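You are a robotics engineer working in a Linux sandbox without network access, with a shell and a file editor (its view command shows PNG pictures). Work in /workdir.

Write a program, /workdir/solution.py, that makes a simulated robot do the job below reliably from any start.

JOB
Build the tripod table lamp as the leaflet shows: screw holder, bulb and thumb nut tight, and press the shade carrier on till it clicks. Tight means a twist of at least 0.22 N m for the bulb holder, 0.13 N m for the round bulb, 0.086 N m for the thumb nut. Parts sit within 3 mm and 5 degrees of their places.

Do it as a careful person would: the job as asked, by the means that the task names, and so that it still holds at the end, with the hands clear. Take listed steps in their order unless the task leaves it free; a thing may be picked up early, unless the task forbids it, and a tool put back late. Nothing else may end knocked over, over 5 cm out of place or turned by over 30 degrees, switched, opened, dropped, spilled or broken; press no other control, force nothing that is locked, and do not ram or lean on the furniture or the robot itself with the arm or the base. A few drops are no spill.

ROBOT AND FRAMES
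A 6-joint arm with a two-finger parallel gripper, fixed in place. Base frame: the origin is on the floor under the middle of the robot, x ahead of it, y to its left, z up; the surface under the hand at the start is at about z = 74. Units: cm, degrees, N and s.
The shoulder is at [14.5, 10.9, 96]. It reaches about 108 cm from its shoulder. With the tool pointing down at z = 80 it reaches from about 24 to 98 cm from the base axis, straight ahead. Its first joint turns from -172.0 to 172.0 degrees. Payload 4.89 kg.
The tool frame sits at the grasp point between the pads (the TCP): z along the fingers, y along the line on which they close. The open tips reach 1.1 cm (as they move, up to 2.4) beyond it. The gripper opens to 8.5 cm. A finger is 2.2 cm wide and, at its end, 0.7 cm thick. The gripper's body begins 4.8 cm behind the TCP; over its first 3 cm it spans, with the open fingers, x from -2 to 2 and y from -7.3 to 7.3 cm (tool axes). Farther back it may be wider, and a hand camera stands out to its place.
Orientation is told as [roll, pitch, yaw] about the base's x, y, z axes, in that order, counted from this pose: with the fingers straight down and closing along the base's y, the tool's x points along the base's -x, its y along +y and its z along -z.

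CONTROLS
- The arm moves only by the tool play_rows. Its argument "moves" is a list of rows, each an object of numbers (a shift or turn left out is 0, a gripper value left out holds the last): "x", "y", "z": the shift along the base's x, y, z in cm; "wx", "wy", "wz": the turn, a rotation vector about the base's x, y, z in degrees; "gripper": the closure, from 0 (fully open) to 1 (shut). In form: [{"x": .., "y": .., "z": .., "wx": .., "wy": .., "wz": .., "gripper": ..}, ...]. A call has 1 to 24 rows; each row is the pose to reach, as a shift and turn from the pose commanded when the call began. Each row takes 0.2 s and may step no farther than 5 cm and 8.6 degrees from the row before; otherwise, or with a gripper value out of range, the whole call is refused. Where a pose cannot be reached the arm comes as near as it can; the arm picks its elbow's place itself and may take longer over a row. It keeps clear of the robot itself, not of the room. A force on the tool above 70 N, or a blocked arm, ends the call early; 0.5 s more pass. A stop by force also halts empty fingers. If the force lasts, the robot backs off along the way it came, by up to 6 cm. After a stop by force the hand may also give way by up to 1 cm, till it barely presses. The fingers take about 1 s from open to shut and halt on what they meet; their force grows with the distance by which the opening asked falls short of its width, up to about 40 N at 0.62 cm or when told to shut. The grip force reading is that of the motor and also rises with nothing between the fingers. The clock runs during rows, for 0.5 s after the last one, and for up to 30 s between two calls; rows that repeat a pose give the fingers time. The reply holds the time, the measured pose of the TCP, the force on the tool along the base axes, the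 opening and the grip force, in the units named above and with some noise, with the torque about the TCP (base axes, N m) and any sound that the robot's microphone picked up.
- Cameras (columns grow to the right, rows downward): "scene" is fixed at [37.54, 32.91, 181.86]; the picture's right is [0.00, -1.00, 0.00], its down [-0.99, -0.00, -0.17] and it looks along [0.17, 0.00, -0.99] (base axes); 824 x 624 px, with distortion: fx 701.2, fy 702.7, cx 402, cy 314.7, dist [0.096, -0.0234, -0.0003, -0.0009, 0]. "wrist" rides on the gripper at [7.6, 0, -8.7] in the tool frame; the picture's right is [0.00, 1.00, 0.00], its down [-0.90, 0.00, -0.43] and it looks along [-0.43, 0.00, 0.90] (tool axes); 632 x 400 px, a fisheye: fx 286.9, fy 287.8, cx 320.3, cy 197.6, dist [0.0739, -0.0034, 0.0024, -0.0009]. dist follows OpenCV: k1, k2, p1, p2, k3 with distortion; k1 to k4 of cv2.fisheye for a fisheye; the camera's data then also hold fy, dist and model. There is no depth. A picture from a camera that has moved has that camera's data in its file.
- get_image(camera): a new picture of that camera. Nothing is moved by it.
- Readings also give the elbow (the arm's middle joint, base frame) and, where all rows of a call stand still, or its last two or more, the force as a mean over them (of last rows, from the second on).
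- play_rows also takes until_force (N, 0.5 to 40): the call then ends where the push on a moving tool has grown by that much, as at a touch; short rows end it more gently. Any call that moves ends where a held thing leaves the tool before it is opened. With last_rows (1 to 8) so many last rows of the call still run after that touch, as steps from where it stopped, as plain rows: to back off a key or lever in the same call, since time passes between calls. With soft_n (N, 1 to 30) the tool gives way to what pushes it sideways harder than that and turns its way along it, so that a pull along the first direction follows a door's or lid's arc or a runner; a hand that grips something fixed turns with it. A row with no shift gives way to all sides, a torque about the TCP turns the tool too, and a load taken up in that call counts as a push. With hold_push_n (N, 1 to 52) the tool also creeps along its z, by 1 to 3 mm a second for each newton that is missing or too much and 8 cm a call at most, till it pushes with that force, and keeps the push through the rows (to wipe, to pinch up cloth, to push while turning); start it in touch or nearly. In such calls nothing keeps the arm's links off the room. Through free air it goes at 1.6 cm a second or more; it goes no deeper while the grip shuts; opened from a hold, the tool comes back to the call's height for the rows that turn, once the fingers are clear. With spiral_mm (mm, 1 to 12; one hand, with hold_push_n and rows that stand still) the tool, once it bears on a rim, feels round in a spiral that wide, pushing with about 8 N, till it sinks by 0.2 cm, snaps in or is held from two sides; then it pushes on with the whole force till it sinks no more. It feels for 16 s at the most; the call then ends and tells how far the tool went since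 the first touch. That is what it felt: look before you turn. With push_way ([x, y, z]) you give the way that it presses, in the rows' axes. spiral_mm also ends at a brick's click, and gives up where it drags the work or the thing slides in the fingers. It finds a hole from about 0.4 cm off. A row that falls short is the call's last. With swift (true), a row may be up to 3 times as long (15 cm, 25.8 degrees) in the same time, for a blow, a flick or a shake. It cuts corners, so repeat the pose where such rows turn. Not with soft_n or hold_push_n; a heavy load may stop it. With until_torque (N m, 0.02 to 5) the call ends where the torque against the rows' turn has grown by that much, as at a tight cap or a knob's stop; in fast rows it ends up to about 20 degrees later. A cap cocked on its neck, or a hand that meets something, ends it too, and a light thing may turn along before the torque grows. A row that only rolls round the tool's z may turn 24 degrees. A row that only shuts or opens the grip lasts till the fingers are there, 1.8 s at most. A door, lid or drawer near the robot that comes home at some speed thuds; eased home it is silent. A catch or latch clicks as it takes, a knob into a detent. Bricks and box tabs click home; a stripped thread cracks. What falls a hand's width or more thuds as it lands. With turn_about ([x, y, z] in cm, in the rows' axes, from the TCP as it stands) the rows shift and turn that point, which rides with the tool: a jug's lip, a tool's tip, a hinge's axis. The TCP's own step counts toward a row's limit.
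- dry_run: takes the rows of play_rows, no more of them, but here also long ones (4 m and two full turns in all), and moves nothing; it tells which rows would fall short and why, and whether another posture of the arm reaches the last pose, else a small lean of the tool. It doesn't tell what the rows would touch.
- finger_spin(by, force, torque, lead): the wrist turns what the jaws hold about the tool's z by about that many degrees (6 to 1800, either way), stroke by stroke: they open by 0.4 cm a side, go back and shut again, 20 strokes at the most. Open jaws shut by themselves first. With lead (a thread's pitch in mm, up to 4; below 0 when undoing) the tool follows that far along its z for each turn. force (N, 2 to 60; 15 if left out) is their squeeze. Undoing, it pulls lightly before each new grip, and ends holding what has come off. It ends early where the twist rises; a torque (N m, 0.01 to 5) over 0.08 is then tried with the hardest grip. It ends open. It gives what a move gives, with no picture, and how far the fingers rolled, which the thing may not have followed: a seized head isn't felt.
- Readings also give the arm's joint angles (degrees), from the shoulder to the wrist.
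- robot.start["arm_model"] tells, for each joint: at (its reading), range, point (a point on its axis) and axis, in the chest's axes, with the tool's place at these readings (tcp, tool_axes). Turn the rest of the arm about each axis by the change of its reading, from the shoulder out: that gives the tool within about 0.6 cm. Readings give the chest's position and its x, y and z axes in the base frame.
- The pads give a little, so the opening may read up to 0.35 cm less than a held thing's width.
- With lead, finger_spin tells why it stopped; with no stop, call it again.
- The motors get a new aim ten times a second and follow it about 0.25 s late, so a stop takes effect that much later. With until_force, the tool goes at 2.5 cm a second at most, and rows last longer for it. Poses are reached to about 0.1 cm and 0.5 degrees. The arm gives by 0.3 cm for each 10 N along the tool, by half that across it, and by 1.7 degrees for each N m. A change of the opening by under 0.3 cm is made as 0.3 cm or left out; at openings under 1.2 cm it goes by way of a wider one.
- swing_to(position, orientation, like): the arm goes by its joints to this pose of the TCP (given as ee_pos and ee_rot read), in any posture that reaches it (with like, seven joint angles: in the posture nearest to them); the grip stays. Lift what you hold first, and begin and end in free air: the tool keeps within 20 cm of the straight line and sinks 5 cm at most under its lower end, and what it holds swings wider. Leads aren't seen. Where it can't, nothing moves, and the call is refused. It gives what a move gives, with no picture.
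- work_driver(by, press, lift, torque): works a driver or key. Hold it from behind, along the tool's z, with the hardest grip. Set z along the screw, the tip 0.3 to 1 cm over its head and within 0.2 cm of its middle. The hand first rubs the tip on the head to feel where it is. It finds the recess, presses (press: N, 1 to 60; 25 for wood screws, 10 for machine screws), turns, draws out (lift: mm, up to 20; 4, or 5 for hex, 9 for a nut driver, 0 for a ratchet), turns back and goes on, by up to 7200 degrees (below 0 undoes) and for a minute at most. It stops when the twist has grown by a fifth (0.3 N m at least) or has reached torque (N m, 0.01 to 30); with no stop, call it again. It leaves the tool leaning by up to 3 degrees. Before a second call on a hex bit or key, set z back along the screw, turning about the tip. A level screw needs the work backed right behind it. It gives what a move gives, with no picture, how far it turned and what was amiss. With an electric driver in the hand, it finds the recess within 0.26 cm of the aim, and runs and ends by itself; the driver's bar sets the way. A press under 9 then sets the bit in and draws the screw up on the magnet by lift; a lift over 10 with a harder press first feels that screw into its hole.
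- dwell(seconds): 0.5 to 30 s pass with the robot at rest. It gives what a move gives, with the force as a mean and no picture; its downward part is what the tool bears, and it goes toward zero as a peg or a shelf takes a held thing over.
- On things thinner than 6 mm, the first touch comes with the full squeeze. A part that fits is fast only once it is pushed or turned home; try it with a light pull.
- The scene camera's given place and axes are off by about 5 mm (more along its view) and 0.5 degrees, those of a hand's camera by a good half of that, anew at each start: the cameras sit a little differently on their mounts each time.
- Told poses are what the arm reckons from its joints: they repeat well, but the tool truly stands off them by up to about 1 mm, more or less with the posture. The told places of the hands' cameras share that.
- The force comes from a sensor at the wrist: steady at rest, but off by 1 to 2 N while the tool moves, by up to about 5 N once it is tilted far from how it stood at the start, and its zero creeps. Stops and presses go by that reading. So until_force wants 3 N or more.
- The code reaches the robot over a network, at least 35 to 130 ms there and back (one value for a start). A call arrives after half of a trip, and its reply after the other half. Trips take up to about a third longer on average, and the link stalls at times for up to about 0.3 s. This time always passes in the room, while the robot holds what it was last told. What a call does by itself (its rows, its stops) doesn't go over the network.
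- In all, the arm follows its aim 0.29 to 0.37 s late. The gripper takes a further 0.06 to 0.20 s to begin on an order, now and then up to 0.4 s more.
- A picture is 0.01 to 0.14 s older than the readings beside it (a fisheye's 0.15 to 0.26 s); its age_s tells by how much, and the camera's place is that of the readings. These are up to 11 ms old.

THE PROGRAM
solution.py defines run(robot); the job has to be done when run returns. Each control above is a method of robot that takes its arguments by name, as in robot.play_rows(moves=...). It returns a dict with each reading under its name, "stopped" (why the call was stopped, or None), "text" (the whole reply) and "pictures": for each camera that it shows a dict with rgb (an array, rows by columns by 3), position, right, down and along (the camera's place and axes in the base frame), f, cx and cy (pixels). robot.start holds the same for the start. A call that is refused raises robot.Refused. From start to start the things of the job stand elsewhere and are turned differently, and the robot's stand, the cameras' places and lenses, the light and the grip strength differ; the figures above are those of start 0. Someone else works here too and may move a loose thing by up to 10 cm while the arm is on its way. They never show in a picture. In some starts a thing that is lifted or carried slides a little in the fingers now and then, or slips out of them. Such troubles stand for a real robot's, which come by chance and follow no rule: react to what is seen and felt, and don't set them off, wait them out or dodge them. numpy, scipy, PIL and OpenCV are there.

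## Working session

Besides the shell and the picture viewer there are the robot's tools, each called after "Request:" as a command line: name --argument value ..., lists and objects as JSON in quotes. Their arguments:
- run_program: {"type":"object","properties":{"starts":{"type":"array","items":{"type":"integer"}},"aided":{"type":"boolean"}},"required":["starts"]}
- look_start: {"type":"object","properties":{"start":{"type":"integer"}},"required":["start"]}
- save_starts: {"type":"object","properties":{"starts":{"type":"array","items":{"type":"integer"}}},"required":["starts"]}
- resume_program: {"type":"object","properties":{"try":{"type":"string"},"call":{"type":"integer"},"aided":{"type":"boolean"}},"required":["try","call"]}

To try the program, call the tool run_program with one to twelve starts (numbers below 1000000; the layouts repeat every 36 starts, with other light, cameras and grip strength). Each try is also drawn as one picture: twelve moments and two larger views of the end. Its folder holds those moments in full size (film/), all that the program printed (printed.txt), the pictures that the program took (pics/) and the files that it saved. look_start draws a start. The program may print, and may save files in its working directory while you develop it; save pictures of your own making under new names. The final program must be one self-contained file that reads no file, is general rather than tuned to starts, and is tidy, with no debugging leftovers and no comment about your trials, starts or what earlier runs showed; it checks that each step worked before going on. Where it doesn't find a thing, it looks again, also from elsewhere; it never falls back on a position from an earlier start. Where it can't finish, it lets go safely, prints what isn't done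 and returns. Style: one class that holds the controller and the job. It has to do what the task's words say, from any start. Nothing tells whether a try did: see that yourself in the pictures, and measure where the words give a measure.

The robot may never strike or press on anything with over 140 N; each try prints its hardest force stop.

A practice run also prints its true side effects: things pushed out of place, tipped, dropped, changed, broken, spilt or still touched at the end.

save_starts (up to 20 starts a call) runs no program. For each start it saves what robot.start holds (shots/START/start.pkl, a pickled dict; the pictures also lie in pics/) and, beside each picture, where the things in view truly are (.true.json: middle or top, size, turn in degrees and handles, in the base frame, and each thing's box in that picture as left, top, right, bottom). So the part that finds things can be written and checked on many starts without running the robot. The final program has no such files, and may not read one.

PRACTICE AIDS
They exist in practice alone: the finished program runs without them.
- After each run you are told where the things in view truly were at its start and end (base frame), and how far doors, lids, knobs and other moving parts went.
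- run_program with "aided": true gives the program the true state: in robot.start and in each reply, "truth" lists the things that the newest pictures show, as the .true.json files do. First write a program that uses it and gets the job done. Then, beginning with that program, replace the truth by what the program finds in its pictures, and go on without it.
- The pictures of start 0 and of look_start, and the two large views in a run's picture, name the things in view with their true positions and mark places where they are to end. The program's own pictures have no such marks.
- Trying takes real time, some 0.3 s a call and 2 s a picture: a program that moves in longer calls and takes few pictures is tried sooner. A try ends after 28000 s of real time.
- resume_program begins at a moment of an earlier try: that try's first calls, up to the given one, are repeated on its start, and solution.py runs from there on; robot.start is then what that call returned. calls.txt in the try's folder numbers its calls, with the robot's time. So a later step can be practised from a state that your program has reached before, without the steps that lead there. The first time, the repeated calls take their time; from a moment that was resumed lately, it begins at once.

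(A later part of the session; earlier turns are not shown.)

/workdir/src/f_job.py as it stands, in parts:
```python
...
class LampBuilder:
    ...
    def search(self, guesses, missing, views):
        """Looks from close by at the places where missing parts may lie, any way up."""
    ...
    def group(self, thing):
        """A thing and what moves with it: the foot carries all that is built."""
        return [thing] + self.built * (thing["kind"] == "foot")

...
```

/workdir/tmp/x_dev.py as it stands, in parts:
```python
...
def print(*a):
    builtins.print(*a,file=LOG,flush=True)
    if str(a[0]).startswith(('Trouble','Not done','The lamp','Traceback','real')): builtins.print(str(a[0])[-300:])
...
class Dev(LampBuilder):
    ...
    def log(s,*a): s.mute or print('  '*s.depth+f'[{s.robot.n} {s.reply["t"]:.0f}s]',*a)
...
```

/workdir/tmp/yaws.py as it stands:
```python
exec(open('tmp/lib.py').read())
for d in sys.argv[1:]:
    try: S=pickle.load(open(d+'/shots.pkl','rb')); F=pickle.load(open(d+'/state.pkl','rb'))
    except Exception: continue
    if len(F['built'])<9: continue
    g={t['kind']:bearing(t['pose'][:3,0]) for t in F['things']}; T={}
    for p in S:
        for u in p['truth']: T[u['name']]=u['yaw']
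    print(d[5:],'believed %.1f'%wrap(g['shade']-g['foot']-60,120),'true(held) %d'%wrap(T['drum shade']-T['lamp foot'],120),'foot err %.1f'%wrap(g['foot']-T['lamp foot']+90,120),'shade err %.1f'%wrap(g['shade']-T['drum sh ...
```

```bash
cd /workdir && cat src/c_vision.py
```

```text
# ---------------------------------------------------------------- pictures

FIELD_OF_VIEW = np.radians(62)
AREA = np.array([(-32.0, -52.0), (118.0, 112.0)])
LOWEST, TALLEST, LEAFLET_SLOPE = 7.5, 28.0, 1.85
GLIMPSED, SEEN, FOUND, SURE = 0.33, 0.42, 0.55, 0.72
CAMERA_PLACE, MOUNT_SLACK = np.array([7.6, 0, -8.7]), (0.5, 0.5, 0.5, 0.4, 0.4, 0.4)
SLICE_CELL, SLICE_HEIGHTS = 0.4, (0.7, 1.3, 2.0, 2.7, 3.4, 5.1, 9.6)


def make_view(picture, tool, gap):
    u, _, v = np.linalg.svd(np.column_stack([picture[k] for k in ("right", "down", "along")]))
    return dict(rgb=np.asarray(picture["rgb"], np.uint8), told=frame(u @ v, picture["position"]), tool=tool, gap=gap,
                focal=np.array([picture["f"], picture["fy"]]), middle=np.array([picture["cx"], picture["cy"]]),
                bend=np.r_[np.array(picture["dist"])[::-1], 1.0])


def project(view, points):
    """Fisheye pixels of points in the base frame."""
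    p = (points - view["pose"][:3, 3]) @ view["pose"][:3, :3]
    radius = np.maximum(np.hypot(p[..., 0], p[..., 1]), 1e-9)
    off_axis = np.arctan2(radius, p[..., 2])
    return p[..., :2] * (off_axis * np.polyval(view["bend"], off_axis ** 2) / radius)[..., None] * view["focal"] + view["middle"]


def sample(image, pixels, interpolation=cv2.INTER_LINEAR):
    """Values of an image at a 2-D array of pixels; zero outside it."""
    return cv2.remap(image, pixels.astype(np.float32), None, interpolation)


def blot(view, mask, spheres):
    """Clears the pixels of a mask that spheres cover."""
    local = apply(inverse(view["pose"]), spheres[:, :3])
    ranges = np.linalg.norm(local, axis=1)
    ahead = (ranges > 1.3 * spheres[:, 3]) & (local[:, 2] > 0.2 * ranges)
    sizes = 1.15 * view["focal"][0] * np.arcsin(spheres[ahead, 3] / ranges[ahead])
    for pixel, size in zip(project(view, spheres[ahead, :3]), sizes):
        cv2.circle(mask, (int(pixel[0]), int(pixel[1])), int(size) + 2, 0, -1)
    return mask


def aim(view, mount, doubt=0.1):
    """Sets a view's camera pose from the mount's correction and masks the hand in it."""
    view["pose"] = view["told"] @ mount
    mask = np.zeros(view["rgb"].shape[:2], np.uint8)
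    rim = view["focal"][0] * FIELD_OF_VIEW * np.polyval(view["bend"], FIELD_OF_VIEW ** 2)
    cv2.circle(mask, tuple(int(c) for c in view["middle"]), int(rim), 1, -1)
    mask[:3] = mask[-3:] = mask[:, :3] = mask[:, -3:] = 0
    hand = hand_spheres(round(view["gap"], 1))
    hand = hand[hand[:, 2] > -9]
    view["mask"] = blot(view, mask, np.c_[apply(view["tool"], hand[:, :3]), hand[:, 3] + doubt])


def table_colour(views, level):
    """The table's colour: what most of the surface within the arm's reach shows."""
    spots = np.array([[heading(b) * r + Z * level for b in range(0, 60)] for r in range(40, 80)])
    colours = np.vstack([sample(v["rgb"], project(v, spots))[sample(v["mask"], project(v, spots)) > 0] for v in views]) * 1.0
    warmth = (colours[:, 0] - colours[:, 2]) / (colours.sum(1) + 30)
    return np.median(colours[warmth < np.percentile(warmth, 50)], axis=0)


def develop(view, table):
    """Adds the lightness and warmth channels, in which the table is neutral grey, and tells golden from red."""
    rgb = view["rgb"] / table.astype(np.float32)
    light, red = rgb.mean(2), rgb[..., 0] - rgb[..., 2]
    view["channels"] = np.dstack([light, red / np.sqrt(light + 0.08)])
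    view["golden"] = cv2.GaussianBlur(rgb[..., 1] - rgb[..., 2] - 0.28 * red, None, 1.0) > 0


def outline_in(view, thing, others):
    """The part of a thing's contour that neither it, nor the hand, nor other things hide."""
    eye = view["pose"][:3, 3]
    local, tangents, weights = contour(thing, eye)
    points = apply(thing["pose"], local)
    seen = sample(view["mask"], project(view, points)[None], cv2.INTER_NEAREST)[0] > 0
    steps = np.r_[0.15, 0.3, np.arange(0.5, min(55, np.linalg.norm(centre(thing) - eye) + 8), 0.4)]
    rays = (points[seen, None] + unit(eye - points[seen])[:, None] * steps[:, None]).reshape(-1, 3)
    limits = np.tile(np.minimum(0.03 * steps, 0.1) - 0.05, seen.sum())
    hidden = part_distance(thing, rays, 0.05) < limits
    sight = unit(eye - centre(thing))
    for other in others:
        reach = sum(np.linalg.norm(part_box(t["kind"])[1]) for t in (thing, other))
        if other is not thing and np.linalg.norm(np.cross(centre(other) - centre(thing), sight)) < reach:
            hidden |= part_distance(other, rays, 0.15) < 0.15
    seen[seen] = ~hidden.reshape(-1, len(steps)).any(1)
    return local[seen], tangents[seen], weights[seen]


def find_edges(view, pixels, normals, weights, reach):
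    """Offset and strength of the best edge across each contour point, within `reach` pixels."""
    steps = np.arange(-np.ceil(reach) - 1.5, np.ceil(reach) + 1.6, 0.5)
    lines = pixels[:, None] + normals[:, None] * steps[:, None]
    along = (normals[:, ::-1] * [1, -1])[:, None]
    profile = sum(sample(view["channels"], lines + k * along, cv2.INTER_CUBIC) for k in (-1, 0, 1)) / 3
    slope = 2 * np.linalg.norm(ndimage.gaussian_filter1d(profile, 1.4, axis=1, order=1) * weights[:, None], axis=2)
    peaks = (slope[:, 1:-1] >= slope[:, 2:]) & (slope[:, 1:-1] >= slope[:, :-2])
    merit = np.minimum(slope[:, 1:-1], 0.2) * peaks * np.exp(-(steps[1:-1] / reach) ** 2)
    best, rows = merit.argmax(1) + 1, np.arange(len(pixels))
    a, b, c = (slope[rows, best + k] for k in (-1, 0, 1))
    offsets = steps[best] + 0.5 * np.clip(0.5 * (a - c) / np.minimum(a - 2 * b + c, -1e-9), -1, 1)
    return offsets, np.clip((b - 0.015) / 0.06, 0, 1) * (merit.max(1) > 0)


def compare(view, pose, outline, reach):
    """Contour points, how their edge offsets change as they move, the offsets and their strengths."""
    local, tangents, weights = outline
    points = apply(pose, local)
    pixels = project(view, points)
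    rates = np.stack([project(view, points + 0.01 * axis) - pixels for axis in (X, Y, Z)], -1) / 0.01
    normals = unit(np.einsum("nij,nj->ni", rates, tangents @ pose[:3, :3].T))[:, ::-1] * [1, -1]
    slopes = np.einsum("ni,nij->nj", normals, rates)
    reach = max(1.8, reach * np.median(np.linalg.norm(slopes, axis=1)))
    return (points, slopes, *find_edges(view, pixels, normals, weights, reach), reach)


def motion_rates(about, points, slopes):
    """Change of the edge offsets with shifts along and turns about a frame's axes."""
    return np.c_[slopes @ about[:3, :3], np.radians(np.cross(points - about[:3, 3], slopes) @ about[:3, :3])]


def adjust(group, views, about, slack, reaches, others=(), camera=(0,) * 6):
    """Moves a rigid group of things, and the camera on its mount, until contours lie on edges.

    The group may shift along and turn about the axes of the frame `about` by about `slack` (cm, degrees),
    the camera by about `camera`; legs count less, for their play in the sockets. Returns the correction to the mount.
    """
    slack, state = np.r_[slack, camera], np.zeros(12)
    starts, cameras = [thing["pose"] for thing in group], [view["pose"] for view in views]
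    for stage, reach in enumerate(reaches):
        if stage % 3 == 0:
            outlines = [(thing, view, outline_in(view, thing, others)) for thing in group for view in views]
        blocks = []
        for thing, view, outline in outlines:
            if len(outline[0]) >= 5:
                points, slopes, offsets, strengths, pixels = compare(view, thing["pose"], outline, reach)
                rates = np.c_[motion_rates(about, points, slopes), -motion_rates(view["pose"], points, slopes)]
                play = 2.5 if thing["kind"] == "leg" and thing is not group[0] else 1
                trust = strengths * min(1, 25 / len(points)) / (0.3 * play) ** 2
                blocks.append(np.c_[rates * slack, offsets, trust, np.full(len(points), max(0.45, pixels / 4))])
        if not blocks:
            break
        table = np.vstack(blocks)
        rates, (offsets, trust, scale), change = table[:, :-3], table[:, -3:].T, 0 * state
        for _ in range(6):
            weighted = rates.T * trust / (1 + ((rates @ change - offsets) / scale) ** 2)
            change = np.linalg.solve(weighted @ rates + np.eye(12), weighted @ offsets - state)
        state += change
        for thing, start in zip(group, starts):
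            thing["pose"] = about @ twist((state * slack)[:6]) @ inverse(about) @ start
        for view, pose in zip(views, cameras):
            view["pose"] = pose @ twist((state * slack)[6:])
    return twist((state * slack)[6:])


def agreement(thing, view, others=()):
    """Share of a thing's visible contour that lies on edges in a view, and the number of its points."""
    outline = outline_in(view, thing, others)
    if len(outline[0]) < 8:
        return 0.0, 0
    _, slopes, offsets, strengths, _ = compare(view, thing["pose"], outline, 0.12)
    tolerance = np.maximum(0.9, 0.1 * np.linalg.norm(slopes, axis=1))
    return float(np.mean(strengths * np.exp(-(offsets / tolerance) ** 2))), len(offsets)


def score(group, views, others=()):
    """Share of all the things' contour points in all the views that lie on edges."""
    shares, counts = np.array([agreement(thing, view, others) for thing in group for view in views] + [(0, 4)]).T
    return float(shares @ counts / counts.sum())


def best_views(thing, views, most):
    """The nearest views that show a thing's middle."""
    spot = centre(thing)
    showing = [v for v in views if sample(v["mask"], project(v, spot)[None, None], cv2.INTER_NEAREST).any()]
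    return sorted(showing, key=lambda v: np.linalg.norm(v["pose"][:3, 3] - spot))[:most]


def resting_slack(thing, shift=1.0, level=0.0):
    """Frame and slack for fitting a thing that rests on the table, or askew on something else."""
    pose, kind = thing["pose"], thing["kind"]
    if thing.get("askew"):
        return frame(pos=centre(thing)), (shift, shift, shift / 2, 6 * shift, 6 * shift, 10)
    if kind != "leg" and abs(pose[2, 2]) < 0.9:
        axes = turn(Z, bearing(pose[:3, 2]))
        return frame(axes, centre(thing)), (shift, shift, 0.1, 8 * (kind in ("carrier", "shade")), 2, 10)
    return frame(pos=centre(thing)), (shift, shift, level, 0, 0, 10 * (kind in ("foot", "leg", "carrier", "shade")))


def grid(cell, height):
    xs, ys = (np.arange(low, high, cell) for low, high in AREA.T)
    return np.stack([*np.meshgrid(xs, ys, indexing="ij"), np.full((len(xs), len(ys)), height)], -1).astype(np.float32)


def tones(view):
    """How warm, how white and how blue each pixel is, from 0 to 1."""
    light, warmth = cv2.split(view["channels"])
    warm = cv2.GaussianBlur(warmth * np.sqrt(light + 0.08) / (light + 0.15), None, 0.7)
    around = cv2.medianBlur(np.clip(light * 110, 0, 255).astype(np.uint8), 71) / np.float32(110)
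    white = np.clip((light / (around + 0.02) - 1.0) / 0.25, 0, 1) * np.clip((0.3 - abs(warm)) / 0.1, 0, 1)
    return np.dstack([np.clip((warm - 0.2) / 0.3, 0, 1) * view["golden"], white, np.clip((-warm - 0.15) / 0.25, 0, 1)])


def colour_slices(views, level):
    """For each height, how well all views agree that a cell is warm, white or blue."""
    grids = [grid(SLICE_CELL, level + height) for height in SLICE_HEIGHTS]
    totals = np.zeros((len(grids), *grids[0].shape[:2], 4), np.float32)
    for view in views:
        image = np.dstack([np.log(0.1 + 0.9 * tones(view)), np.ones(view["mask"].shape, np.float32)]) * view["mask"][..., None]
        for total, cells in zip(totals, grids):
            total += sample(image, project(view, cells))
    return np.exp((totals[..., :3] - 1) / (totals[..., 3:] + 0.43))


def template(kind, rest):
    """For each slice that cuts a resting part, a mask that counts its inside up and its surroundings down."""
    surface = SHAPES[kind][0][1]
    pieces = [piece for piece in SHAPES[kind] if piece[1] == surface]
    middle = centre(part(kind, rest)) * [1, 1, 0]
    n = int((max(part_box(kind)[1]) + 2.5) / SLICE_CELL)
    cells = np.mgrid[-n:n + 1, -n:n + 1, 0:1].reshape(3, -1).T * SLICE_CELL + middle
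    d = np.array([shape_distance(pieces, apply(inverse(rest), cells + Z * h)) for h in SLICE_HEIGHTS])
    inside = (d < 0.15).reshape(len(d), 2 * n + 1, -1)
    around = ((d > 0.6) & (d < 1.6)).reshape(inside.shape) & inside.any((1, 2))[:, None, None]
    masks = (inside / inside.sum() - around / around.sum()).astype(np.float32)
    return {i: mask for i, mask in enumerate(masks) if mask.any()}


def proposals(kind, slices, level, count, upsets=()):
    """Likely resting poses of a kind of part, best first."""
    tone = {WHITE: 1, BLUE: 2}.get(SHAPES[kind][0][1], 0)
    planes = [np.ascontiguousarray(s[..., tone]) for s in slices]
    found = []
    for rest, period in [*RESTS[kind], *upsets]:
        masks = template(kind, rest)
        best, yaws = np.zeros_like(planes[0]), np.zeros_like(planes[0])
        for yaw in range(0, max(period, 1), 9 if kind in ("leg", "carrier", "shade") else 15):
            fit = 0
            for i, mask in masks.items():
                spin = cv2.getRotationMatrix2D((len(mask) // 2,) * 2, yaw, 1)
                fit = fit + cv2.filter2D(planes[i], -1, cv2.warpAffine(mask, spin, mask.shape))
            yaws[fit > best], best = yaw, np.maximum(best, fit)
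        for i, j in np.argwhere((best == ndimage.maximum_filter(best, 11)) & (best > 0.05)):
            found.append((best[i, j], resting(kind, rest, yaws[i, j], [*(AREA[0] + SLICE_CELL * np.array([i, j])), level])))
    return [thing for _, thing in sorted(found, key=lambda f: -f[0])[:count]]


def face_sockets(foot, views):
    """Turns the foot's frame till its sockets lie on the dark holes."""
    spots = apply(foot["pose"], [[heading(a + b) * SOCKET_RADIUS + Z * FOOT_TOP for a in range(120)] for b in (0, 120, 240)])
    light = sum(np.where(sample(v["mask"], project(v, spots)), sample(v["channels"], project(v, spots))[..., 0], 1) for v in views)
    foot["pose"] = foot["pose"] @ frame(turn(Z, ndimage.gaussian_filter1d(light.sum(0), 4, mode="wrap").argmin()))


def overlaps(a, b, share=0.2):
    """Whether two things would have to share much of their room."""
    if {a["kind"], b["kind"]} == {"bulb", "stand"} and not lies(a) and not lies(b):
        return False
    return max((part_distance(t, placed_spheres(u)[:, :3], 0.2) < 0.2).mean() for t, u in ((a, b), (b, a))) > share


def lookalikes(thing):
    """Other resting poses that show nearly the same outline."""
    kind, pose = thing["kind"], thing["pose"]
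    if kind == "leg":
        along = unit([LEG_OFFSET, 0, -LEG_KINK])
        return [pose @ frame(turn(along, flip), along * slide) for flip in (0, 180) for slide in (-0.9, 0, 0.9)]
    if kind == "bulb" and lies(thing):
        globe = frame(pos=apply(pose, Z * GLOBE_HEIGHT))
        return [globe @ frame(turn(Z, yaw)) @ inverse(globe) @ pose for yaw in range(30, 360, 30)]
    if kind == "carrier" and lies(thing):
        return [pose @ frame(turn(Z, roll)) for roll in (28, -28)]
    period = {"carrier": 180, "shade": 120}.get(kind, 0)
    return [pose @ frame(turn(Z, yaw)) for yaw in range(15, period, 15)]


def bulb_in(stand):
    return part("bulb", shifted(stand["pose"], STAND_FLOOR * Z))


def tried(thing, views, known):
    """Fits a proposed part to the views that show it best; returns its score and the part."""
    near = best_views(thing, views, 5)
    if len(near) < 2:
        return 0.0, thing
    if thing["kind"] == "foot":
        face_sockets(thing, near)
    if thing["kind"] == "stand":
        known = known + [bulb_in(thing)]
    adjust([thing], near, *resting_slack(thing), (0.7, 0.5, 0.35, 0.25, 0.15), known)
    return score([thing], near, known), thing


def detect(kind, count, views, slices, level, known):
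    """Finds up to `count` loose parts of a kind, each checked by its outline in several views."""
    found, least = [], FOUND if SHAPES[kind][0][1] == WHITE else SEEN
    stood = [bulb_in(t) for t in known if (kind, t["kind"]) == ("bulb", "stand")]
    for thing in stood + proposals(kind, slices, level, 30):
        sure = [t for merit, t in found if merit > SURE]
        if len(sure) < count and not any(overlaps(thing, t) for t in known + sure):
            found.append(tried(thing, views, known))
    chosen = []
    for merit, thing in sorted(found, key=lambda f: -f[0]):
        if merit > 0.7 * least and len(chosen) < count and not any(overlaps(thing, t) for t in known + chosen):
            rivals = [tried(part(kind, pose), views, known) for pose in lookalikes(thing)]
            merit, thing = max([(merit, thing)] + rivals, key=lambda f: f[0])
            chosen += [thing] * (merit > least)
    return chosen


def suspects(kind, views, slices, level, known):
    """The few likeliest places, apart from each other, of a part that may lie any way up."""
    guesses = proposals(kind, slices, level, 60, UPSETS.get(kind, ()))
    trials = [tried(thing, views, known) for thing in guesses if not any(overlaps(thing, other, 0.6) for other in known)]
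    chosen = []
    for merit, thing in sorted(trials, key=lambda trial: -trial[0]):
        if merit > 0.22 and all(np.linalg.norm(centre(thing) - centre(other)) > 4 for other in chosen):
            chosen.append(thing)
    return chosen[:4]


def propped(thing, level):
    """Ways in which a part may lie askew, with one side or all of it on something low."""
    kind, middle = thing["kind"], centre(thing)
    along = thing["pose"][:3, :3] @ [-0.37 * (kind == "leg"), 0, 1]
    for tilt, side in itertools.product((9, 18), (0, 180) if kind == "leg" else (0, 90, 180, 270)):
        pose = frame(turn(heading(bearing(along) + 90 + side), tilt), middle) @ shifted(thing["pose"], -middle)
        yield dict(part(kind, shifted(pose, (level - placed_spheres(part(kind, pose))[:, 2].min()) * Z)), askew=True)
    for height in (2 * LEG_THICK, FOOT_TOP):
        yield dict(part(kind, shifted(thing["pose"], height * Z)), askew=True)


def hole_evidence(thing, views):
    """Above zero if a part's holes show dark where they face the camera, below zero if they don't."""
    contrasts = []
    for (piece, _, ring), view in itertools.product(SHAPES[thing["kind"]], views):
        middle = ring.mean(0)
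        if piece == "mark" and unit(apply(inverse(thing["pose"]), view["pose"][:3, 3]) - middle)[2] * np.sign(middle[2] - 0.1) > 0.35:
            rings = apply(thing["pose"], [middle + size * (ring - middle) for size in (0.4, 1.8)])
            inside, outside = sample(view["channels"], project(view, rings))[..., 0].mean(1)
            contrasts.append(0.85 - inside / max(outside, 0.05))
    return 0.25 * np.clip(np.mean(contrasts or [0]), -0.5, 0.5)


def identify(guess, views, known, level):
    """The way of lying, at about a guess's place, that suits the views best: its score and the part."""
    kind, spot = guess["kind"], [*centre(guess)[:2], level]
    things = [resting(kind, rest, yaw, spot) for rest, period in RESTS[kind] + UPSETS.get(kind, [])
              for yaw in range(0, max(period, 1), 15 if kind in ("leg", "carrier", "shade") else 30)]
    trials = sorted((tried(thing, views, known) for thing in [guess] + things), key=lambda trial: -trial[0])
    trials += [tried(part(kind, pose), views, known) for pose in lookalikes(trials[0][1])]
    if max(merit for merit, _ in trials) < SURE:
        askew = [tried(thing, views, known) for _, flat in trials[:5] for thing in propped(flat, level)]
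        trials += [(merit - 0.08, thing) for merit, thing in askew]
    return max(((merit + hole_evidence(thing, views), thing) for merit, thing in trials
                if not any(overlaps(thing, other) for other in known)), key=lambda trial: trial[0], default=(0, guess))


def bare_table(view):
    """Pixels that show bare table: wide, smooth, grey regions."""
    smooth = cv2.GaussianBlur(view["channels"], None, 1.5) * np.float32([1, 0.7])
    slope = np.sqrt((cv2.Sobel(smooth, -1, 1, 0) ** 2 + cv2.Sobel(smooth, -1, 0, 1) ** 2).sum(2)) / 8
    plain = (slope < 0.019) & (abs(smooth[..., 1]) < 0.1) & (smooth[..., 0] > 0.35) & (view["mask"] > 0)
    plain = cv2.morphologyEx(plain.astype(np.uint8), cv2.MORPH_OPEN, np.ones((3, 3), np.uint8))
    _, labels, stats, _ = cv2.connectedComponentsWithStats(plain, connectivity=4)
    wide = np.flatnonzero(stats[:, cv2.CC_STAT_AREA] > 2500)
    bare = np.isin(labels, wide[wide > 0]).astype(np.uint8)
    return cv2.morphologyEx(cv2.dilate(bare, np.ones((3, 3), np.uint8)), cv2.MORPH_CLOSE, np.ones((5, 5), np.uint8))


def hull(mask):
    corners = cv2.convexHull(np.argwhere(mask)[:, ::-1].astype(np.int32))
    return cv2.fillConvexPoly(np.zeros(mask.shape, np.uint8), corners, 1) > 0


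def rectangle(mask):
    corners = cv2.boxPoints(cv2.minAreaRect(np.argwhere(mask)[:, ::-1].astype(np.int32)))
    return cv2.fillConvexPoly(np.zeros(mask.shape, np.uint8), corners.round().astype(np.int32), 1) > 0


def pieces_of(mask, least):
    """A mask without its connected pieces of less than `least` cells."""
    labels, _ = ndimage.label(mask)
    return mask & (np.bincount(labels.ravel())[labels] >= least)


def distances_to(thing, spots):
    """Distances of spots from a thing, as seen from above."""
    return KDTree(placed_spheres(thing)[:, :2]).query(spots[..., :2])[0]


def lean_back(heights, base):
    """Lowers the front of leaflets: tall things that lean away from a long, straight edge facing the robot."""
    labels, _ = ndimage.label(pieces_of(heights > 0.5 * TALLEST, 200))
    for label in range(1, labels.max() + 1):
        footprint = ndimage.binary_dilation(labels == label, iterations=10, mask=heights > 0)
        cells, edges = np.argwhere(footprint) + AREA[0] - base[:2], []
        for back in bearing(cells.mean(0)) + np.arange(-45, 45.0):
            depths = cells @ heading(back)[:2]
            fronts = np.arange(depths.min(), depths.max(), 0.25)
            before, at, behind = (np.searchsorted(np.sort(depths), fronts + k) for k in (-2, 0, 2))
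            lengths = (behind - 2 * at + before) / 2
            edges.append((lengths.max(), depths - fronts[lengths.argmax()]))
        length, depths = max(edges, key=lambda edge: edge[0])
        if length > 32:
            slope = np.where(depths > -1.5, np.maximum(2.0, LEAFLET_SLOPE * (depths + 1)), TALLEST)
            heights[footprint] = np.minimum(heights[footprint], slope)


def obstacle_heights(views, known, level, base):
    """Heights of all that isn't a known part, and where the table is bare, in cells of 1 cm.

    A spot is free down to the lowest line of sight that passes over it to bare table. Beyond the
    table's outline and the robot's own surroundings stand walls.
    """
    ground = grid(1.0, level)
    votes = []
    for view in views:
        usable = view["mask"].copy()
        for thing in known:
            blot(view, usable, placed_spheres(thing) + [0, 0, 0, 0.4])
        votes.append(sample(np.dstack([bare_table(view) * usable, usable]).astype(np.float32), project(view, ground)))
    bare, seen = sum(votes).transpose(2, 0, 1)
    table = pieces_of(bare > 0.45 * np.maximum(seen, 1), 1000)
    if not table.any():
        raise RuntimeError("no table in sight")
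    ranges = np.linalg.norm(ground[..., :2] - base[:2], axis=-1)
    outline = hull(table | ndimage.binary_erosion(rectangle(table)) & (ranges > 75))
    for thing in known:
        under = distances_to(thing, ground) < 2.2
        table |= ndimage.binary_fill_holes(under) & outline
    blocked = pieces_of(ndimage.binary_opening(outline & ~table & ((seen > 0.5) | (ranges > 42)), np.ones((2, 2))), 7)
    heights = np.where(blocked, TALLEST, 0.0)
    for height in np.arange(LOWEST, TALLEST):
        for view, vote in zip(views, votes):
            eye = view["pose"][:3, 3]
            ends = eye[:2] + (ground[..., :2] - eye[:2]) * (eye[2] - level) / max(eye[2] - level - height, 1)
            through = sample(vote[..., 0] * table, (ends - AREA[0])[..., ::-1]) > 0.9
            heights[through] = np.minimum(heights[through], height)
    heights = ndimage.grey_opening(heights, 2)
    lean_back(heights, base)
    heights[~hull(outline | (ranges < 38))] = np.inf
    return heights, outline & ~blocked


def distance_field(heights):
    """Signed distance from the obstacles, in cells of 1 cm above the table."""
    free = heights[..., None] <= np.arange(50)
    return np.where(free, ndimage.distance_transform_edt(free), 1 - ndimage.distance_transform_edt(~free)) - 0.6
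```

```bash
cd /workdir && cat tmp/x_dev.py; python3 tmp/yaws.py runs/056_* runs/057_* 2>&1 | tail -20; grep -n "foot" runs/057_start78/log.txt | cut -c1-200 | tail -60
```

```text
import pickle, time, traceback, resource
import builtins
LOG=open('log.txt','w')
def print(*a):
    builtins.print(*a,file=LOG,flush=True)
    if str(a[0]).startswith(('Trouble','Not done','The lamp','Traceback','real')): builtins.print(str(a[0])[-300:])
np.set_printoptions(precision=2,suppress=True,linewidth=170)
NAMES={'lamp foot':'foot','lamp leg':'leg','lamp hub':'hub','drum shade':'shade','bulb holder':'holder','round bulb':'bulb','shade carrier':'carrier','thumb nut':'nut','bulb stand':'stand'}
MID={'foot':8.1,'leg':0,'hub':1,'holder':1.78,'stand':1,'bulb':3.35,'carrier':5.98,'shade':5.29,'nut':1.2}
class Spy:
    def __init__(s,robot,dev): s.r=robot; s.dev=dev; s.start=robot.start; s.Refused=robot.Refused; s.n=0
    def __getattr__(s,k):
        f=getattr(s.r,k)
        def g(**kw):
            s.n+=1; r=f(**kw)
            if k=='get_image': s.dev.pic=r['pictures']['wrist']; s.dev.truth=r.get('truth') or []
            odd={a:(b[:60] if isinstance(b,str) and 'as much as was asked' in b else b) for a,b in r.items() if not a.startswith('stopped in') and a not in('text','t','ee_pos','ee_rot','wrist_force','ft_torque','finger_gap','grip_force','joint angles','elbow',"joints allow a turn about the tool's z of",'chest position','chest axes','pictures','truth','mean force') and b}
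            if odd and not (list(odd)==['stopped'] and 'until_force' in kw and 'left' not in odd['stopped']): print(f'      [{s.n}] {k} {odd} gap {r.get("finger_gap")}')
            return r
        return g
class Dev(LampBuilder):
    def __init__(s,robot):
        s.truth=[]; s.shots=[]; s.depth=0; s.t0=time.time(); super().__init__(Spy(robot,s))
    def err(s,t):
        c=[u for u in s.truth if NAMES.get(u['name'])==t['kind']]
        if not c: return ''
        p=apply(t['pose'],[0,0,MID[t['kind']]]); u=min(c,key=lambda u:np.linalg.norm(p-u['centre']))
        return f"err {p-u['centre']} tilt {angle(t['pose'][:3,2],Z):.1f}/{u['tilt']}"+(" yaw %.1f"%wrap(bearing(t['pose'][:3,0])-u['yaw']+90,120) if t['kind']=='foot' else ' yaw %.1f'%wrap(bearing(t['pose'][:3,0])-u['yaw']+150,120) if t['kind']=='shade' else '')
    def log(s,*a): s.mute or print('  '*s.depth+f'[{s.robot.n} {s.reply["t"]:.0f}s]',*a)
    def state(s):
        idx=lambda t:[i for i,u in enumerate(s.things) if u is t][0]
        return dict(things=[dict(t) for t in s.things],built=[idx(t) for t in s.built],held=idx(s.held) if s.held else None,hold=dict(s.hold) if s.hold else None,mount=s.mount,colour=s.colour,calibrated=s.calibrated,level=s.level)
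    def look(s):
        v=super().look(); p=dict(s.pic); p.update(tool=s.tool,gap=s.gap,truth=s.truth,name=str(len(s.shots)),call=s.robot.n,state=s.state()); s.shots.append(p); v['name']=p['name']; return v
    def chart(s,views,g=()):
        super().chart(views,g); s.charted=(s.field.astype(np.float16),s.table)
    def refit(s,t,views,*a,**k):
        old=t['pose']; ok=super().refit(t,views,*a,**k); g=[t]+s.built*(t['kind']=='foot')
        s.log('refit',t['kind'],[v['name'] for v in views],'OK' if ok else 'NO','%.2f'%score(g,views,s.things),'moved',difference(old,t['pose']),s.err(t)); return ok
    def find_turn(s,f,v,k):
        old=f['pose']; s.mute=1; r=super().find_turn(f,v,k); s.mute=0; s.log('find_turn',f['kind'],r,'%.2f'%score(s.group(f),v,s.things),difference(old,f['pose']),s.err(f)); return r
    mute=0
    def measure_hold(s,view):
        old=s.hold['pose']; a=agreement(s.held,view,s.others(s.held)); super().measure_hold(view)
        s.log('hold',s.held['kind'],view['name'],'%.2f -> %.2f (%d)'%(a[0],*agreement(s.held,view,s.others(s.held))),'in tool',difference(inverse(old),inverse(s.hold['pose'])),s.err(s.held))
    def follow(s,poses,**o):
        try:
            r=super().follow(poses,**o)
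            if not r and o.get('until_force') in (5,6): s.log('stop, left',difference(s.tool,poses[-1]),'F',s.reply['wrist_force'],'T',s.reply['ft_torque'],'z %.2f'%s.tool[2,3])
            return r
        except RuntimeError:
            s.log('short, left',difference(s.tool,poses[-1]),'q',s.joints,'F',s.reply['wrist_force'],'T',s.reply['ft_torque'],s.reply['stopped']); raise
    def feel(s,way,force=4):
        a=s.tool; n=s.robot.n; r=super().feel(way,force); s.log('sink %.2f of %.2f'%((s.tool[:3,3]-a[:3,3])@unit(way),np.linalg.norm(way)),r,'z %.2f'%tip(s.held or part('',s.tool))[2],'calls',s.robot.n-n,'F',s.reply['wrist_force']); return r
    def stand_up(s,place):
        h=s.hold['pose']; c,a,b=leading_corner(place,s.hold); A=np.array([a,b,Z]); o=A@(leading_corner(s.held['pose'],s.hold)[0]-c); super().stand_up(place); s.log('stand_up corner',o,'pivot %.1f'%difference(inverse(h),inverse(s.hold['pose']))[4],'F',A@s.reply['wrist_force'])
    def measure_tip(s,view,rise):
        old=tip(s.held); a=agreement(s.held,view,s.others(s.held)); super().measure_tip(view,rise)
        s.log('tip rise %.2f'%rise,view['name'],'%.2f -> %.2f (%d)'%(a[0],*agreement(s.held,view,s.others(s.held))),'moved',tip(s.held)-old,s.err(s.held))
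    def twist_felt(s,n):
        m=super().twist_felt(n); s.log('twist %.3f q6 %.0f'%(m,s.joints[5]),'F',s.reply['wrist_force']); return m
    def attempt(s,step):
        if s.skip: s.skip-=1; return True
        s.stepno+=1
        pickle.dump(dict(s.state(),charted=getattr(s,'charted',None),stepno=s.stepno-1),open('ck_%d.pkl'%s.robot.n,'wb')); return super().attempt(step)
    skip=stepno=0
    def restore(s,f):
        S=pickle.load(open(f,'rb')); s.things=S['things']; s.built=[s.things[i] for i in S['built']]; s.held=None if S['held'] is None else s.things[S['held']]
        for k in ('hold','mount','colour','calibrated','level','charted'): setattr(s,k,S[k])
        s.field,s.table=S['charted'][0].astype(float),S['charted'][1]; s.skip=s.stepno=S['stepno']; s.surveys=1
    def centre_on(s,t,place):
        a=s.tool; super().centre_on(t,place); s.log('centre',difference(a,s.tool))
    def pick(s,t,hold,lift=4.0):
        s.log('pick',t['kind'],t['pose'][:3,3].round(),'cost %.2f'%hold['cost'],'q',arm_joints(s.arm,t['pose']@hold['pose']).round()); super().pick(t,hold,lift); s.log('held gap',s.gap,'F',s.reply['wrist_force'])
    def report(s):
        for t in s.things: print('    ',t['kind'],centre(t),s.err(t))
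        print('     mount',difference(frame(),s.mount))
    def save(s):
        pickle.dump(s.shots,open('shots.pkl','wb')); pickle.dump(dict(s.state(),charted=getattr(s,'charted',None),arm=s.arm,tool=s.tool,joints=s.joints,gap=s.gap),open('state.pkl','wb'))
def traced(name):
    def f(s,*a,**k):
        s.log(name,*[x['kind'] if isinstance(x,dict) and 'kind' in x else x for x in a if isinstance(x,(str,float)) or isinstance(x,dict) and 'kind' in x]); s.depth+=1
        try:
            r=getattr(LampBuilder,name)(s,*a,**k)
            if name=='survey': s.report()
            return r
        finally: s.depth-=1
    setattr(Dev,name,f)
for n in 'survey calibrate relay fit_leg choose_site fit screw tighten line_up press carry_foot set_down withdraw insert straighten clear_round search'.split(): traced(n)
def run(robot):
    d=Dev(robot)
    try: MAIN(d)
    except Exception: print(traceback.format_exc())
    finally: d.save(); print('real %.0f s cpu %.0f s mem %d MB'%(time.time()-d.t0,time.process_time(),resource.getrusage(0).ru_maxrss/1024))
def MAIN(d): d.build()
def restore_shot(d,run,ck,i):
    d.restore(f'/workdir/runs/{run}/ck_{ck}.pkl'); S=pickle.load(open(f'/workdir/runs/{run}/shots.pkl','rb'))[i]['state']
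    d.things=S['things']; d.built=[d.things[j] for j in S['built']]; d.held=None if S['held'] is None else d.things[S['held']]; d.hold=S['hold']
def troubled(d):
    f=d.fit; n=[0]
    def g(k):
        n[0]+=1
        if n[0]==1: raise RuntimeError('resumed')
        return f(k)
    d.fit=g
056_start35 believed 0.7 true(held) 2 foot err 1.0 shade err -0.3 carrier 2
056_start36 believed 1.0 true(held) 1 foot err -0.3 shade err -0.3 carrier 2
056_start43 believed 0.1 true(held) 4 foot err 3.6 shade err -0.3 carrier 5
056_start46 believed 0.4 true(held) 0 foot err -0.2 shade err 0.2 carrier 0
056_start47 believed 0.8 true(held) 2 foot err 1.0 shade err -0.2 carrier 5
056_start51 believed 0.4 true(held) 0 foot err 0.1 shade err 0.5 carrier 0
056_start59 believed 0.6 true(held) 2 foot err 1.9 shade err 0.6 carrier 3
056_start70 believed 0.9 true(held) 1 foot err 1.5 shade err 1.4 carrier 2
057_start73 believed 0.2 true(held) 2 foot err 0.8 shade err -1.0 carrier 2
057_start74 believed 0.7 true(held) 2 foot err 1.1 shade err -0.2 carrier 2
057_start75 believed 0.5 true(held) 0 foot err -0.3 shade err 0.2 carrier 0
057_start76 believed 1.1 true(held) 3 foot err 1.7 shade err -0.2 carrier 4
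057_start77 believed 0.7 true(held) -1 foot err -1.3 shade err 0.3 carrier -1
057_start78 believed 0.4 true(held) -2 foot err -2.5 shade err -0.1 carrier -2
057_start80 believed 0.4 true(held) 2 foot err 1.5 shade err -0.1 carrier 2
3:  [67 142s] refit foot ['17', '20', '16', '19', '14'] OK 0.95 moved [-0.  0. -0.  0.  0.  0.] err [-0.01  0.14 -0.03] tilt 0.0/0 yaw -0.4
4:  [67 142s] find_turn foot True 0.95 [ 0.  0.  0.  0.  0. -0.] err [-0.01  0.14 -0.03] tilt 0.0/0 yaw -0.4
6:     foot [ 8.69 59.34 82.07] err [-0.01  0.14 -0.03] tilt 0.0/0 yaw -0.4
23:    [85 208s] refit foot ['22'] OK 0.91 moved [ 0.08 -0.04 -0.01  0.    0.   -0.01] err [ 0.07  0.1  -0.04] tilt 0.0/0 yaw -0.4
38:    [130 297s] refit foot ['25'] OK 0.96 moved [-0.15  0.06  0.    0.    0.    0.11] err [-0.08  0.16 -0.04] tilt 0.0/0 yaw -0.3
49:  [158 347s] carry_foot 1.8
50:    [158 347s] pick foot [ 9. 59. 74.] cost 0.00 q [ 74.  20. 102. 122.  90.   5.]
51:    [161 353s] refit foot ['27'] OK 0.64 moved [ 0.09 -0.05  0.01  0.    0.   -0.29] err [ 0.01  0.11 -0.03] tilt 0.0/0 yaw -0.6
54:    [180 385s] find_turn foot True 0.63 [-0.04  0.05 -0.    0.    0.    0.77] err [-0.03  0.1  -0.04] tilt 0.0/0 yaw -0.4
59:    [195 419s] refit foot ['31'] OK 0.73 moved [-0.01  0.04 -0.01  0.    0.    0.05] err [-0.05  0.15 -0.04] tilt 0.0/0 yaw -0.4
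82:  [260 536s] carry_foot 1.8
83:    [260 536s] pick foot [ 9. 57. 74.] cost 0.00 q [ 74.  17. 106. 123.  90.   3.]
84:    [264 555s] refit foot ['37'] OK 0.48 moved [ 0.   -0.06  0.02  0.    0.    0.  ] err [-0.05  0.09 -0.03] tilt 0.0/0 yaw -0.4
87:    [283 587s] find_turn foot True 0.47 [-0.01 -0.03  0.    0.    0.   -4.31] err [ 0.04  0.08 -0.04] tilt 0.0/0 yaw -4.5
90:    [287 600s] refit foot ['40'] OK 0.50 moved [-0.01  0.01 -0.    0.    0.   -0.  ] err [ 0.04  0.09 -0.04] tilt 0.0/0 yaw -4.5
93:    [301 622s] refit foot ['41'] OK 0.39 moved [ 0.02  0.01 -0.03  0.    0.   -0.  ] err [ 0.06  0.1  -0.07] tilt 0.0/0 yaw -4.5
96:    [316 650s] refit foot ['42'] OK 0.40 moved [-0.01 -0.02  0.03  0.    0.    0.  ] err [ 0.05  0.08 -0.04] tilt 0.0/0 yaw -4.5
102:    [341 690s] refit foot ['44'] OK 0.48 moved [-0.01 -0.02 -0.    0.    0.    0.  ] err [ 0.04  0.06 -0.04] tilt 0.0/0 yaw -4.5
111:    [369 741s] refit foot ['47'] OK 0.43 moved [0.02 0.   0.06 0.   0.   0.  ] err [0.06 0.06 0.02] tilt 0.0/0 yaw -4.5
114:    [377 755s] refit foot ['48'] OK 0.44 moved [ 0.01 -0.01  0.04  0.    0.    0.  ] err [0.07 0.05 0.06] tilt 0.0/0 yaw -4.5
132:    [437 932s] refit foot ['50'] OK 0.51 moved [-0.   -0.01 -0.1   0.    0.    0.  ] err [-0.04  0.04 -0.04] tilt 0.0/0 yaw -4.5
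135:    [446 946s] refit foot ['51'] OK 0.53 moved [-0.03 -0.   -0.02  0.    0.    0.  ] err [-0.06  0.04 -0.06] tilt 0.0/0 yaw -4.5
161:  [576 1253s] refit foot ['53', '65', '64', '63', '66'] OK 0.46 moved [0.01 0.01 0.13 0.   0.   0.  ] err [0.05 0.05 0.07] tilt 0.0/0 yaw -3.5
166:     foot [13.95 49.95 82.17] err [0.05 0.05 0.07] tilt 0.0/0 yaw -3.5
183:    [601 1332s] refit foot ['71'] OK 0.49 moved [0.21 0.   0.13 0.   0.   0.  ] err [0.26 0.05 0.2 ] tilt 0.0/0 yaw -3.5
185:    [608 1344s] refit foot ['72'] OK 0.71 moved [-0.04  0.03 -0.1   0.    0.    0.  ] err [0.22 0.08 0.1 ] tilt 0.0/0 yaw -3.5
198:    [650 1419s] refit foot ['75'] OK 0.41 moved [-0.16  0.05 -0.05  0.    0.    0.  ] err [0.06 0.13 0.05] tilt 0.0/0 yaw -3.5
201:    [655 1431s] refit foot ['76'] OK 0.45 moved [ 0.01 -0.05 -0.12  0.    0.    0.  ] err [ 0.07  0.08 -0.07] tilt 0.0/0 yaw -3.5
211:    [683 1481s] refit foot ['79'] OK 0.64 moved [-0.01 -0.05  0.13  0.    0.    0.  ] err [0.06 0.03 0.06] tilt 0.0/0 yaw -3.5
215:    [692 1497s] refit foot ['80'] OK 0.72 moved [-0.01  0.02  0.01  0.    0.    0.  ] err [0.05 0.04 0.07] tilt 0.0/0 yaw -3.5
```

```bash
cd /workdir && cat > tmp/fy.py <<'E'
import re,sys,glob
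import numpy as np
for f in sorted(glob.glob('runs/0[4-6]*/log.txt')):
    legs=0; site=False; out=[]; incarry=False
    for l in open(f):
        if 'choose_site' in l: site=True
        if 'carry_foot' in l: incarry=True
        m=re.search(r'find_turn foot True ([\d.]+) \[(.*?)\] err \[.*?\].* yaw (-?[\d.]+)',l)
        if m and incarry:
            mv=float(m.group(2).split()[-1]); e=float(m.group(3)); incarry=False
            out.append(('S' if site else 'l')+' kin %.1f vis %.1f (%s)'%(e-mv,e,m.group(1)))
    if out: print(f.split('/')[1],' | '.join(out))
E
python3 tmp/fy.py
```

```text
047_start14 l kin 5.4 vis 0.6 (0.80) | l kin -4.7 vis 0.4 (0.55) | S kin 5.5 vis 0.6 (0.47) | S kin 5.3 vis 0.4 (0.45)
047_start16 l kin 3.8 vis -0.4 (0.70) | l kin -7.5 vis -0.3 (0.60) | S kin -0.5 vis -0.1 (0.53)
047_start17 l kin -3.4 vis 0.1 (0.57) | S kin 3.1 vis 0.7 (0.46)
047_start18 l kin 3.7 vis -0.1 (0.67) | l kin -4.4 vis 0.4 (0.57)
047_start19 l kin -4.0 vis -0.4 (0.97) | l kin 4.4 vis -0.0 (0.63)
047_start21 l kin -3.1 vis -37.3 (0.77) | l kin 5.1 vis -0.7 (0.65)
047_start25 l kin -5.3 vis -0.3 (0.57) | S kin 5.6 vis -0.3 (0.46) | S kin 4.8 vis -2.3 (0.48) | S kin -2.4 vis -2.3 (0.52) | S kin -3.2 vis -2.4 (0.51) | S kin -2.2 vis -1.8 (0.51) | S kin -2.7 vis -2.1 (0.51)
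047_start26 l kin 1.0 vis 0.1 (0.71) | l kin -4.8 vis 0.2 (0.53) | S kin 4.2 vis 0.3 (0.49)
053_start16 l kin 4.2 vis 0.8 (0.64) | l kin 0.1 vis -0.3 (0.53) | S kin 0.3 vis 1.6 (0.51)
053_start21 l kin 4.6 vis -0.2 (0.60)
053_start24 l kin -3.9 vis 0.2 (0.86) | l kin -12.6 vis -0.2 (0.54) | l kin -1.7 vis -0.8 (0.51) | S kin -2.1 vis -0.5 (0.49)
053_start27 l kin 1.4 vis 0.6 (0.80) | l kin -5.3 vis 1.3 (0.57) | S kin 5.2 vis 1.6 (0.50)
053_start29 l kin 5.2 vis -0.5 (0.86) | l kin -4.2 vis 0.3 (0.58) | S kin -0.1 vis 0.6 (0.55)
053_start30 l kin -0.5 vis 0.1 (0.65) | l kin 4.4 vis -0.7 (0.65)
053_start31 l kin 1.2 vis 0.2 (0.93) | l kin -15.1 vis 0.7 (0.57) | S kin 5.6 vis 1.3 (0.52)
053_start32 l kin -3.7 vis 0.0 (0.72) | l kin -5.8 vis -0.6 (0.55)
056_start35 l kin -5.1 vis -0.3 (0.53) | S kin 1.0 vis -0.0 (0.50)
056_start36 l kin -0.4 vis -0.1 (0.76) | l kin 3.8 vis -0.5 (0.52) | S kin -0.1 vis -0.3 (0.53)
056_start43 l kin 4.6 vis 0.4 (0.73) | l kin 6.3 vis 0.2 (0.57) | S kin -3.0 vis 2.6 (0.47)
056_start46 l kin -3.2 vis -0.0 (0.69) | l kin 5.5 vis 0.0 (0.64) | S kin 0.1 vis -1.2 (0.52)
056_start47 l kin -5.9 vis -0.2 (0.55) | S kin 0.3 vis 0.0 (0.53)
056_start51 l kin 5.2 vis 0.2 (0.86) | l kin -1.2 vis 0.0 (0.65) | S kin 0.8 vis 0.1 (0.54)
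056_start59 l kin -5.5 vis -0.3 (0.55) | S kin 0.4 vis 0.9 (0.56)
056_start70 l kin -0.2 vis -0.3 (0.76) | l kin -5.0 vis 0.2 (0.59) | S kin 0.2 vis 0.5 (0.57)
057_start72 l kin -5.1 vis -0.2 (0.80)
057_start73 l kin -9.1 vis -0.2 (0.60) | S kin 4.1 vis -0.2 (0.53)
057_start74 l kin 3.5 vis 0.2 (0.56)
057_start75 l kin -7.2 vis 0.0 (0.56) | S kin 4.1 vis -0.3 (0.51)
057_start76 l kin -5.8 vis -0.4 (0.56)
057_start77 l kin 5.6 vis 0.3 (0.67) | S kin -0.5 vis -2.3 (0.51)
057_start78 l kin -1.2 vis -0.4 (0.63) | S kin -0.2 vis -4.5 (0.47)
057_start80 l kin 4.3 vis -0.5 (0.68) | l kin -5.2 vis 0.4 (0.56)
058_start72 S kin 5.3 vis -0.3 (0.54)
059_start81 l kin -0.3 vis -0.3 (0.79) | l kin -4.8 vis 0.4 (0.54) | S kin -0.7 vis 0.8 (0.52)
059_start82 l kin -4.0 vis 0.2 (0.73) | l kin 5.5 vis 0.2 (0.65) | S kin 0.4 vis 0.3 (0.51)
059_start83 l kin -2.5 vis 0.0 (0.63) | S kin 0.9 vis -3.3 (0.49)
059_start84 l kin 4.9 vis -0.0 (0.70) | l kin -7.9 vis -0.4 (0.55) | S kin 0.7 vis 0.9 (0.51)
059_start85 S kin 5.1 vis -1.0 (0.52)
059_start86 l kin -5.0 vis -0.1 (0.87) | l kin -14.7 vis 0.2 (0.56) | l kin 0.3 vis -0.4 (0.53) | S kin -1.3 vis 0.0 (0.54)
059_start87 l kin 5.0 vis -0.2 (0.87) | l kin -1.1 vis -0.4 (0.62) | S kin -4.8 vis -0.3 (0.52)
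059_start88 l kin 4.5 vis -0.7 (0.64) | l kin -7.5 vis -0.5 (0.55) | S kin -0.5 vis -1.1 (0.52)
```

```bash
cd /workdir && cat tmp/ov.py tmp/off.py; python3 tmp/ov.py 062 78 0 1 2 3
```

```text
# overlay of the state at the NEXT shot (after the fits) : ov.py RUN START idx..
exec(open('tmp/lib.py').read())
S=pickle.load(open(f'runs/{sys.argv[1]}_start{sys.argv[2]}/shots.pkl','rb')); ims=[]
for i in map(int,sys.argv[3:]):
    p=S[i]; st=p['state']; v=make_view(p,p['tool'],p['gap']); v['name']=p['name']; aim(v,st['mount']); develop(v,st['colour'])
    th=st['things']; foot=[t for t in th if t['kind']=='foot'][0]; g=[foot]+[th[j] for j in st['built']]
    adjust(g,[v],*resting_slack(foot,.5,.08),(.5,.35,.25,.15,.12),th)
    print(i,[(t['kind'],'%.2f/%d'%agreement(t,v,th)) for t in g])
    ims.append(draw(v,th,th,k=float(os.environ.get('K',1.5))))
mont(ims,'tmp/m.png',min(2,len(ims)))
# offline builder restored from a shot's state
exec(open('tmp/t_sim.py').read().split("if __name__")[0])
def shot(run,start,i,S={}):
    if (run,start) not in S: S[run,start]=pickle.load(open(f'runs/{run}_start{start}/shots.pkl','rb'))
    p=S[run,start][i]; st=p['state']; v=make_view(p,p['tool'],p['gap']); v['name']=p['name']; v['truth']=p['truth']; L=S[run,start][-1]['state']; aim(v,L['mount']); develop(v,L['colour']); return v,st
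def at(run,start,i):
    v,st=shot(run,start,i); F=pickle.load(open(f'runs/{run}_start{start}/state.pkl','rb')); s=Sim(start%36); s.arm=F['arm']
    s.things=[dict(t) for t in st['things']]; s.built=[s.things[j] for j in st['built']]; s.held=None if st['held'] is None else s.things[st['held']]; s.hold=st['hold']
    s.field,s.table=F['charted'][0].astype(float),F['charted'][1]; s.tool=v['tool']; s.joints=arm_joints(s.arm,s.tool); s.gap=v['gap']; return s,v
0 [('foot', '0.80/237'), ('leg', '0.00/0'), ('leg', '0.22/112'), ('leg', '0.02/124'), ('hub', '0.59/72'), ('holder', '0.42/105'), ('bulb', '0.43/70'), ('carrier', '0.76/170')]
1 [('foot', '0.87/279'), ('leg', '0.04/118'), ('leg', '0.02/141'), ('leg', '0.08/91'), ('hub', '0.42/77'), ('holder', '0.64/159'), ('bulb', '0.36/27'), ('carrier', '0.85/110')]
2 [('foot', '0.82/243'), ('leg', '0.03/39'), ('leg', '0.43/104'), ('leg', '0.03/127'), ('hub', '0.57/74'), ('holder', '0.63/113'), ('bulb', '0.59/81'), ('carrier', '0.72/177')]
3 [('foot', '0.87/242'), ('leg', '0.32/99'), ('leg', '0.01/125'), ('leg', '0.01/37'), ('hub', '0.43/74'), ('holder', '0.72/88'), ('bulb', '0.49/82'), ('carrier', '0.83/162')]
```

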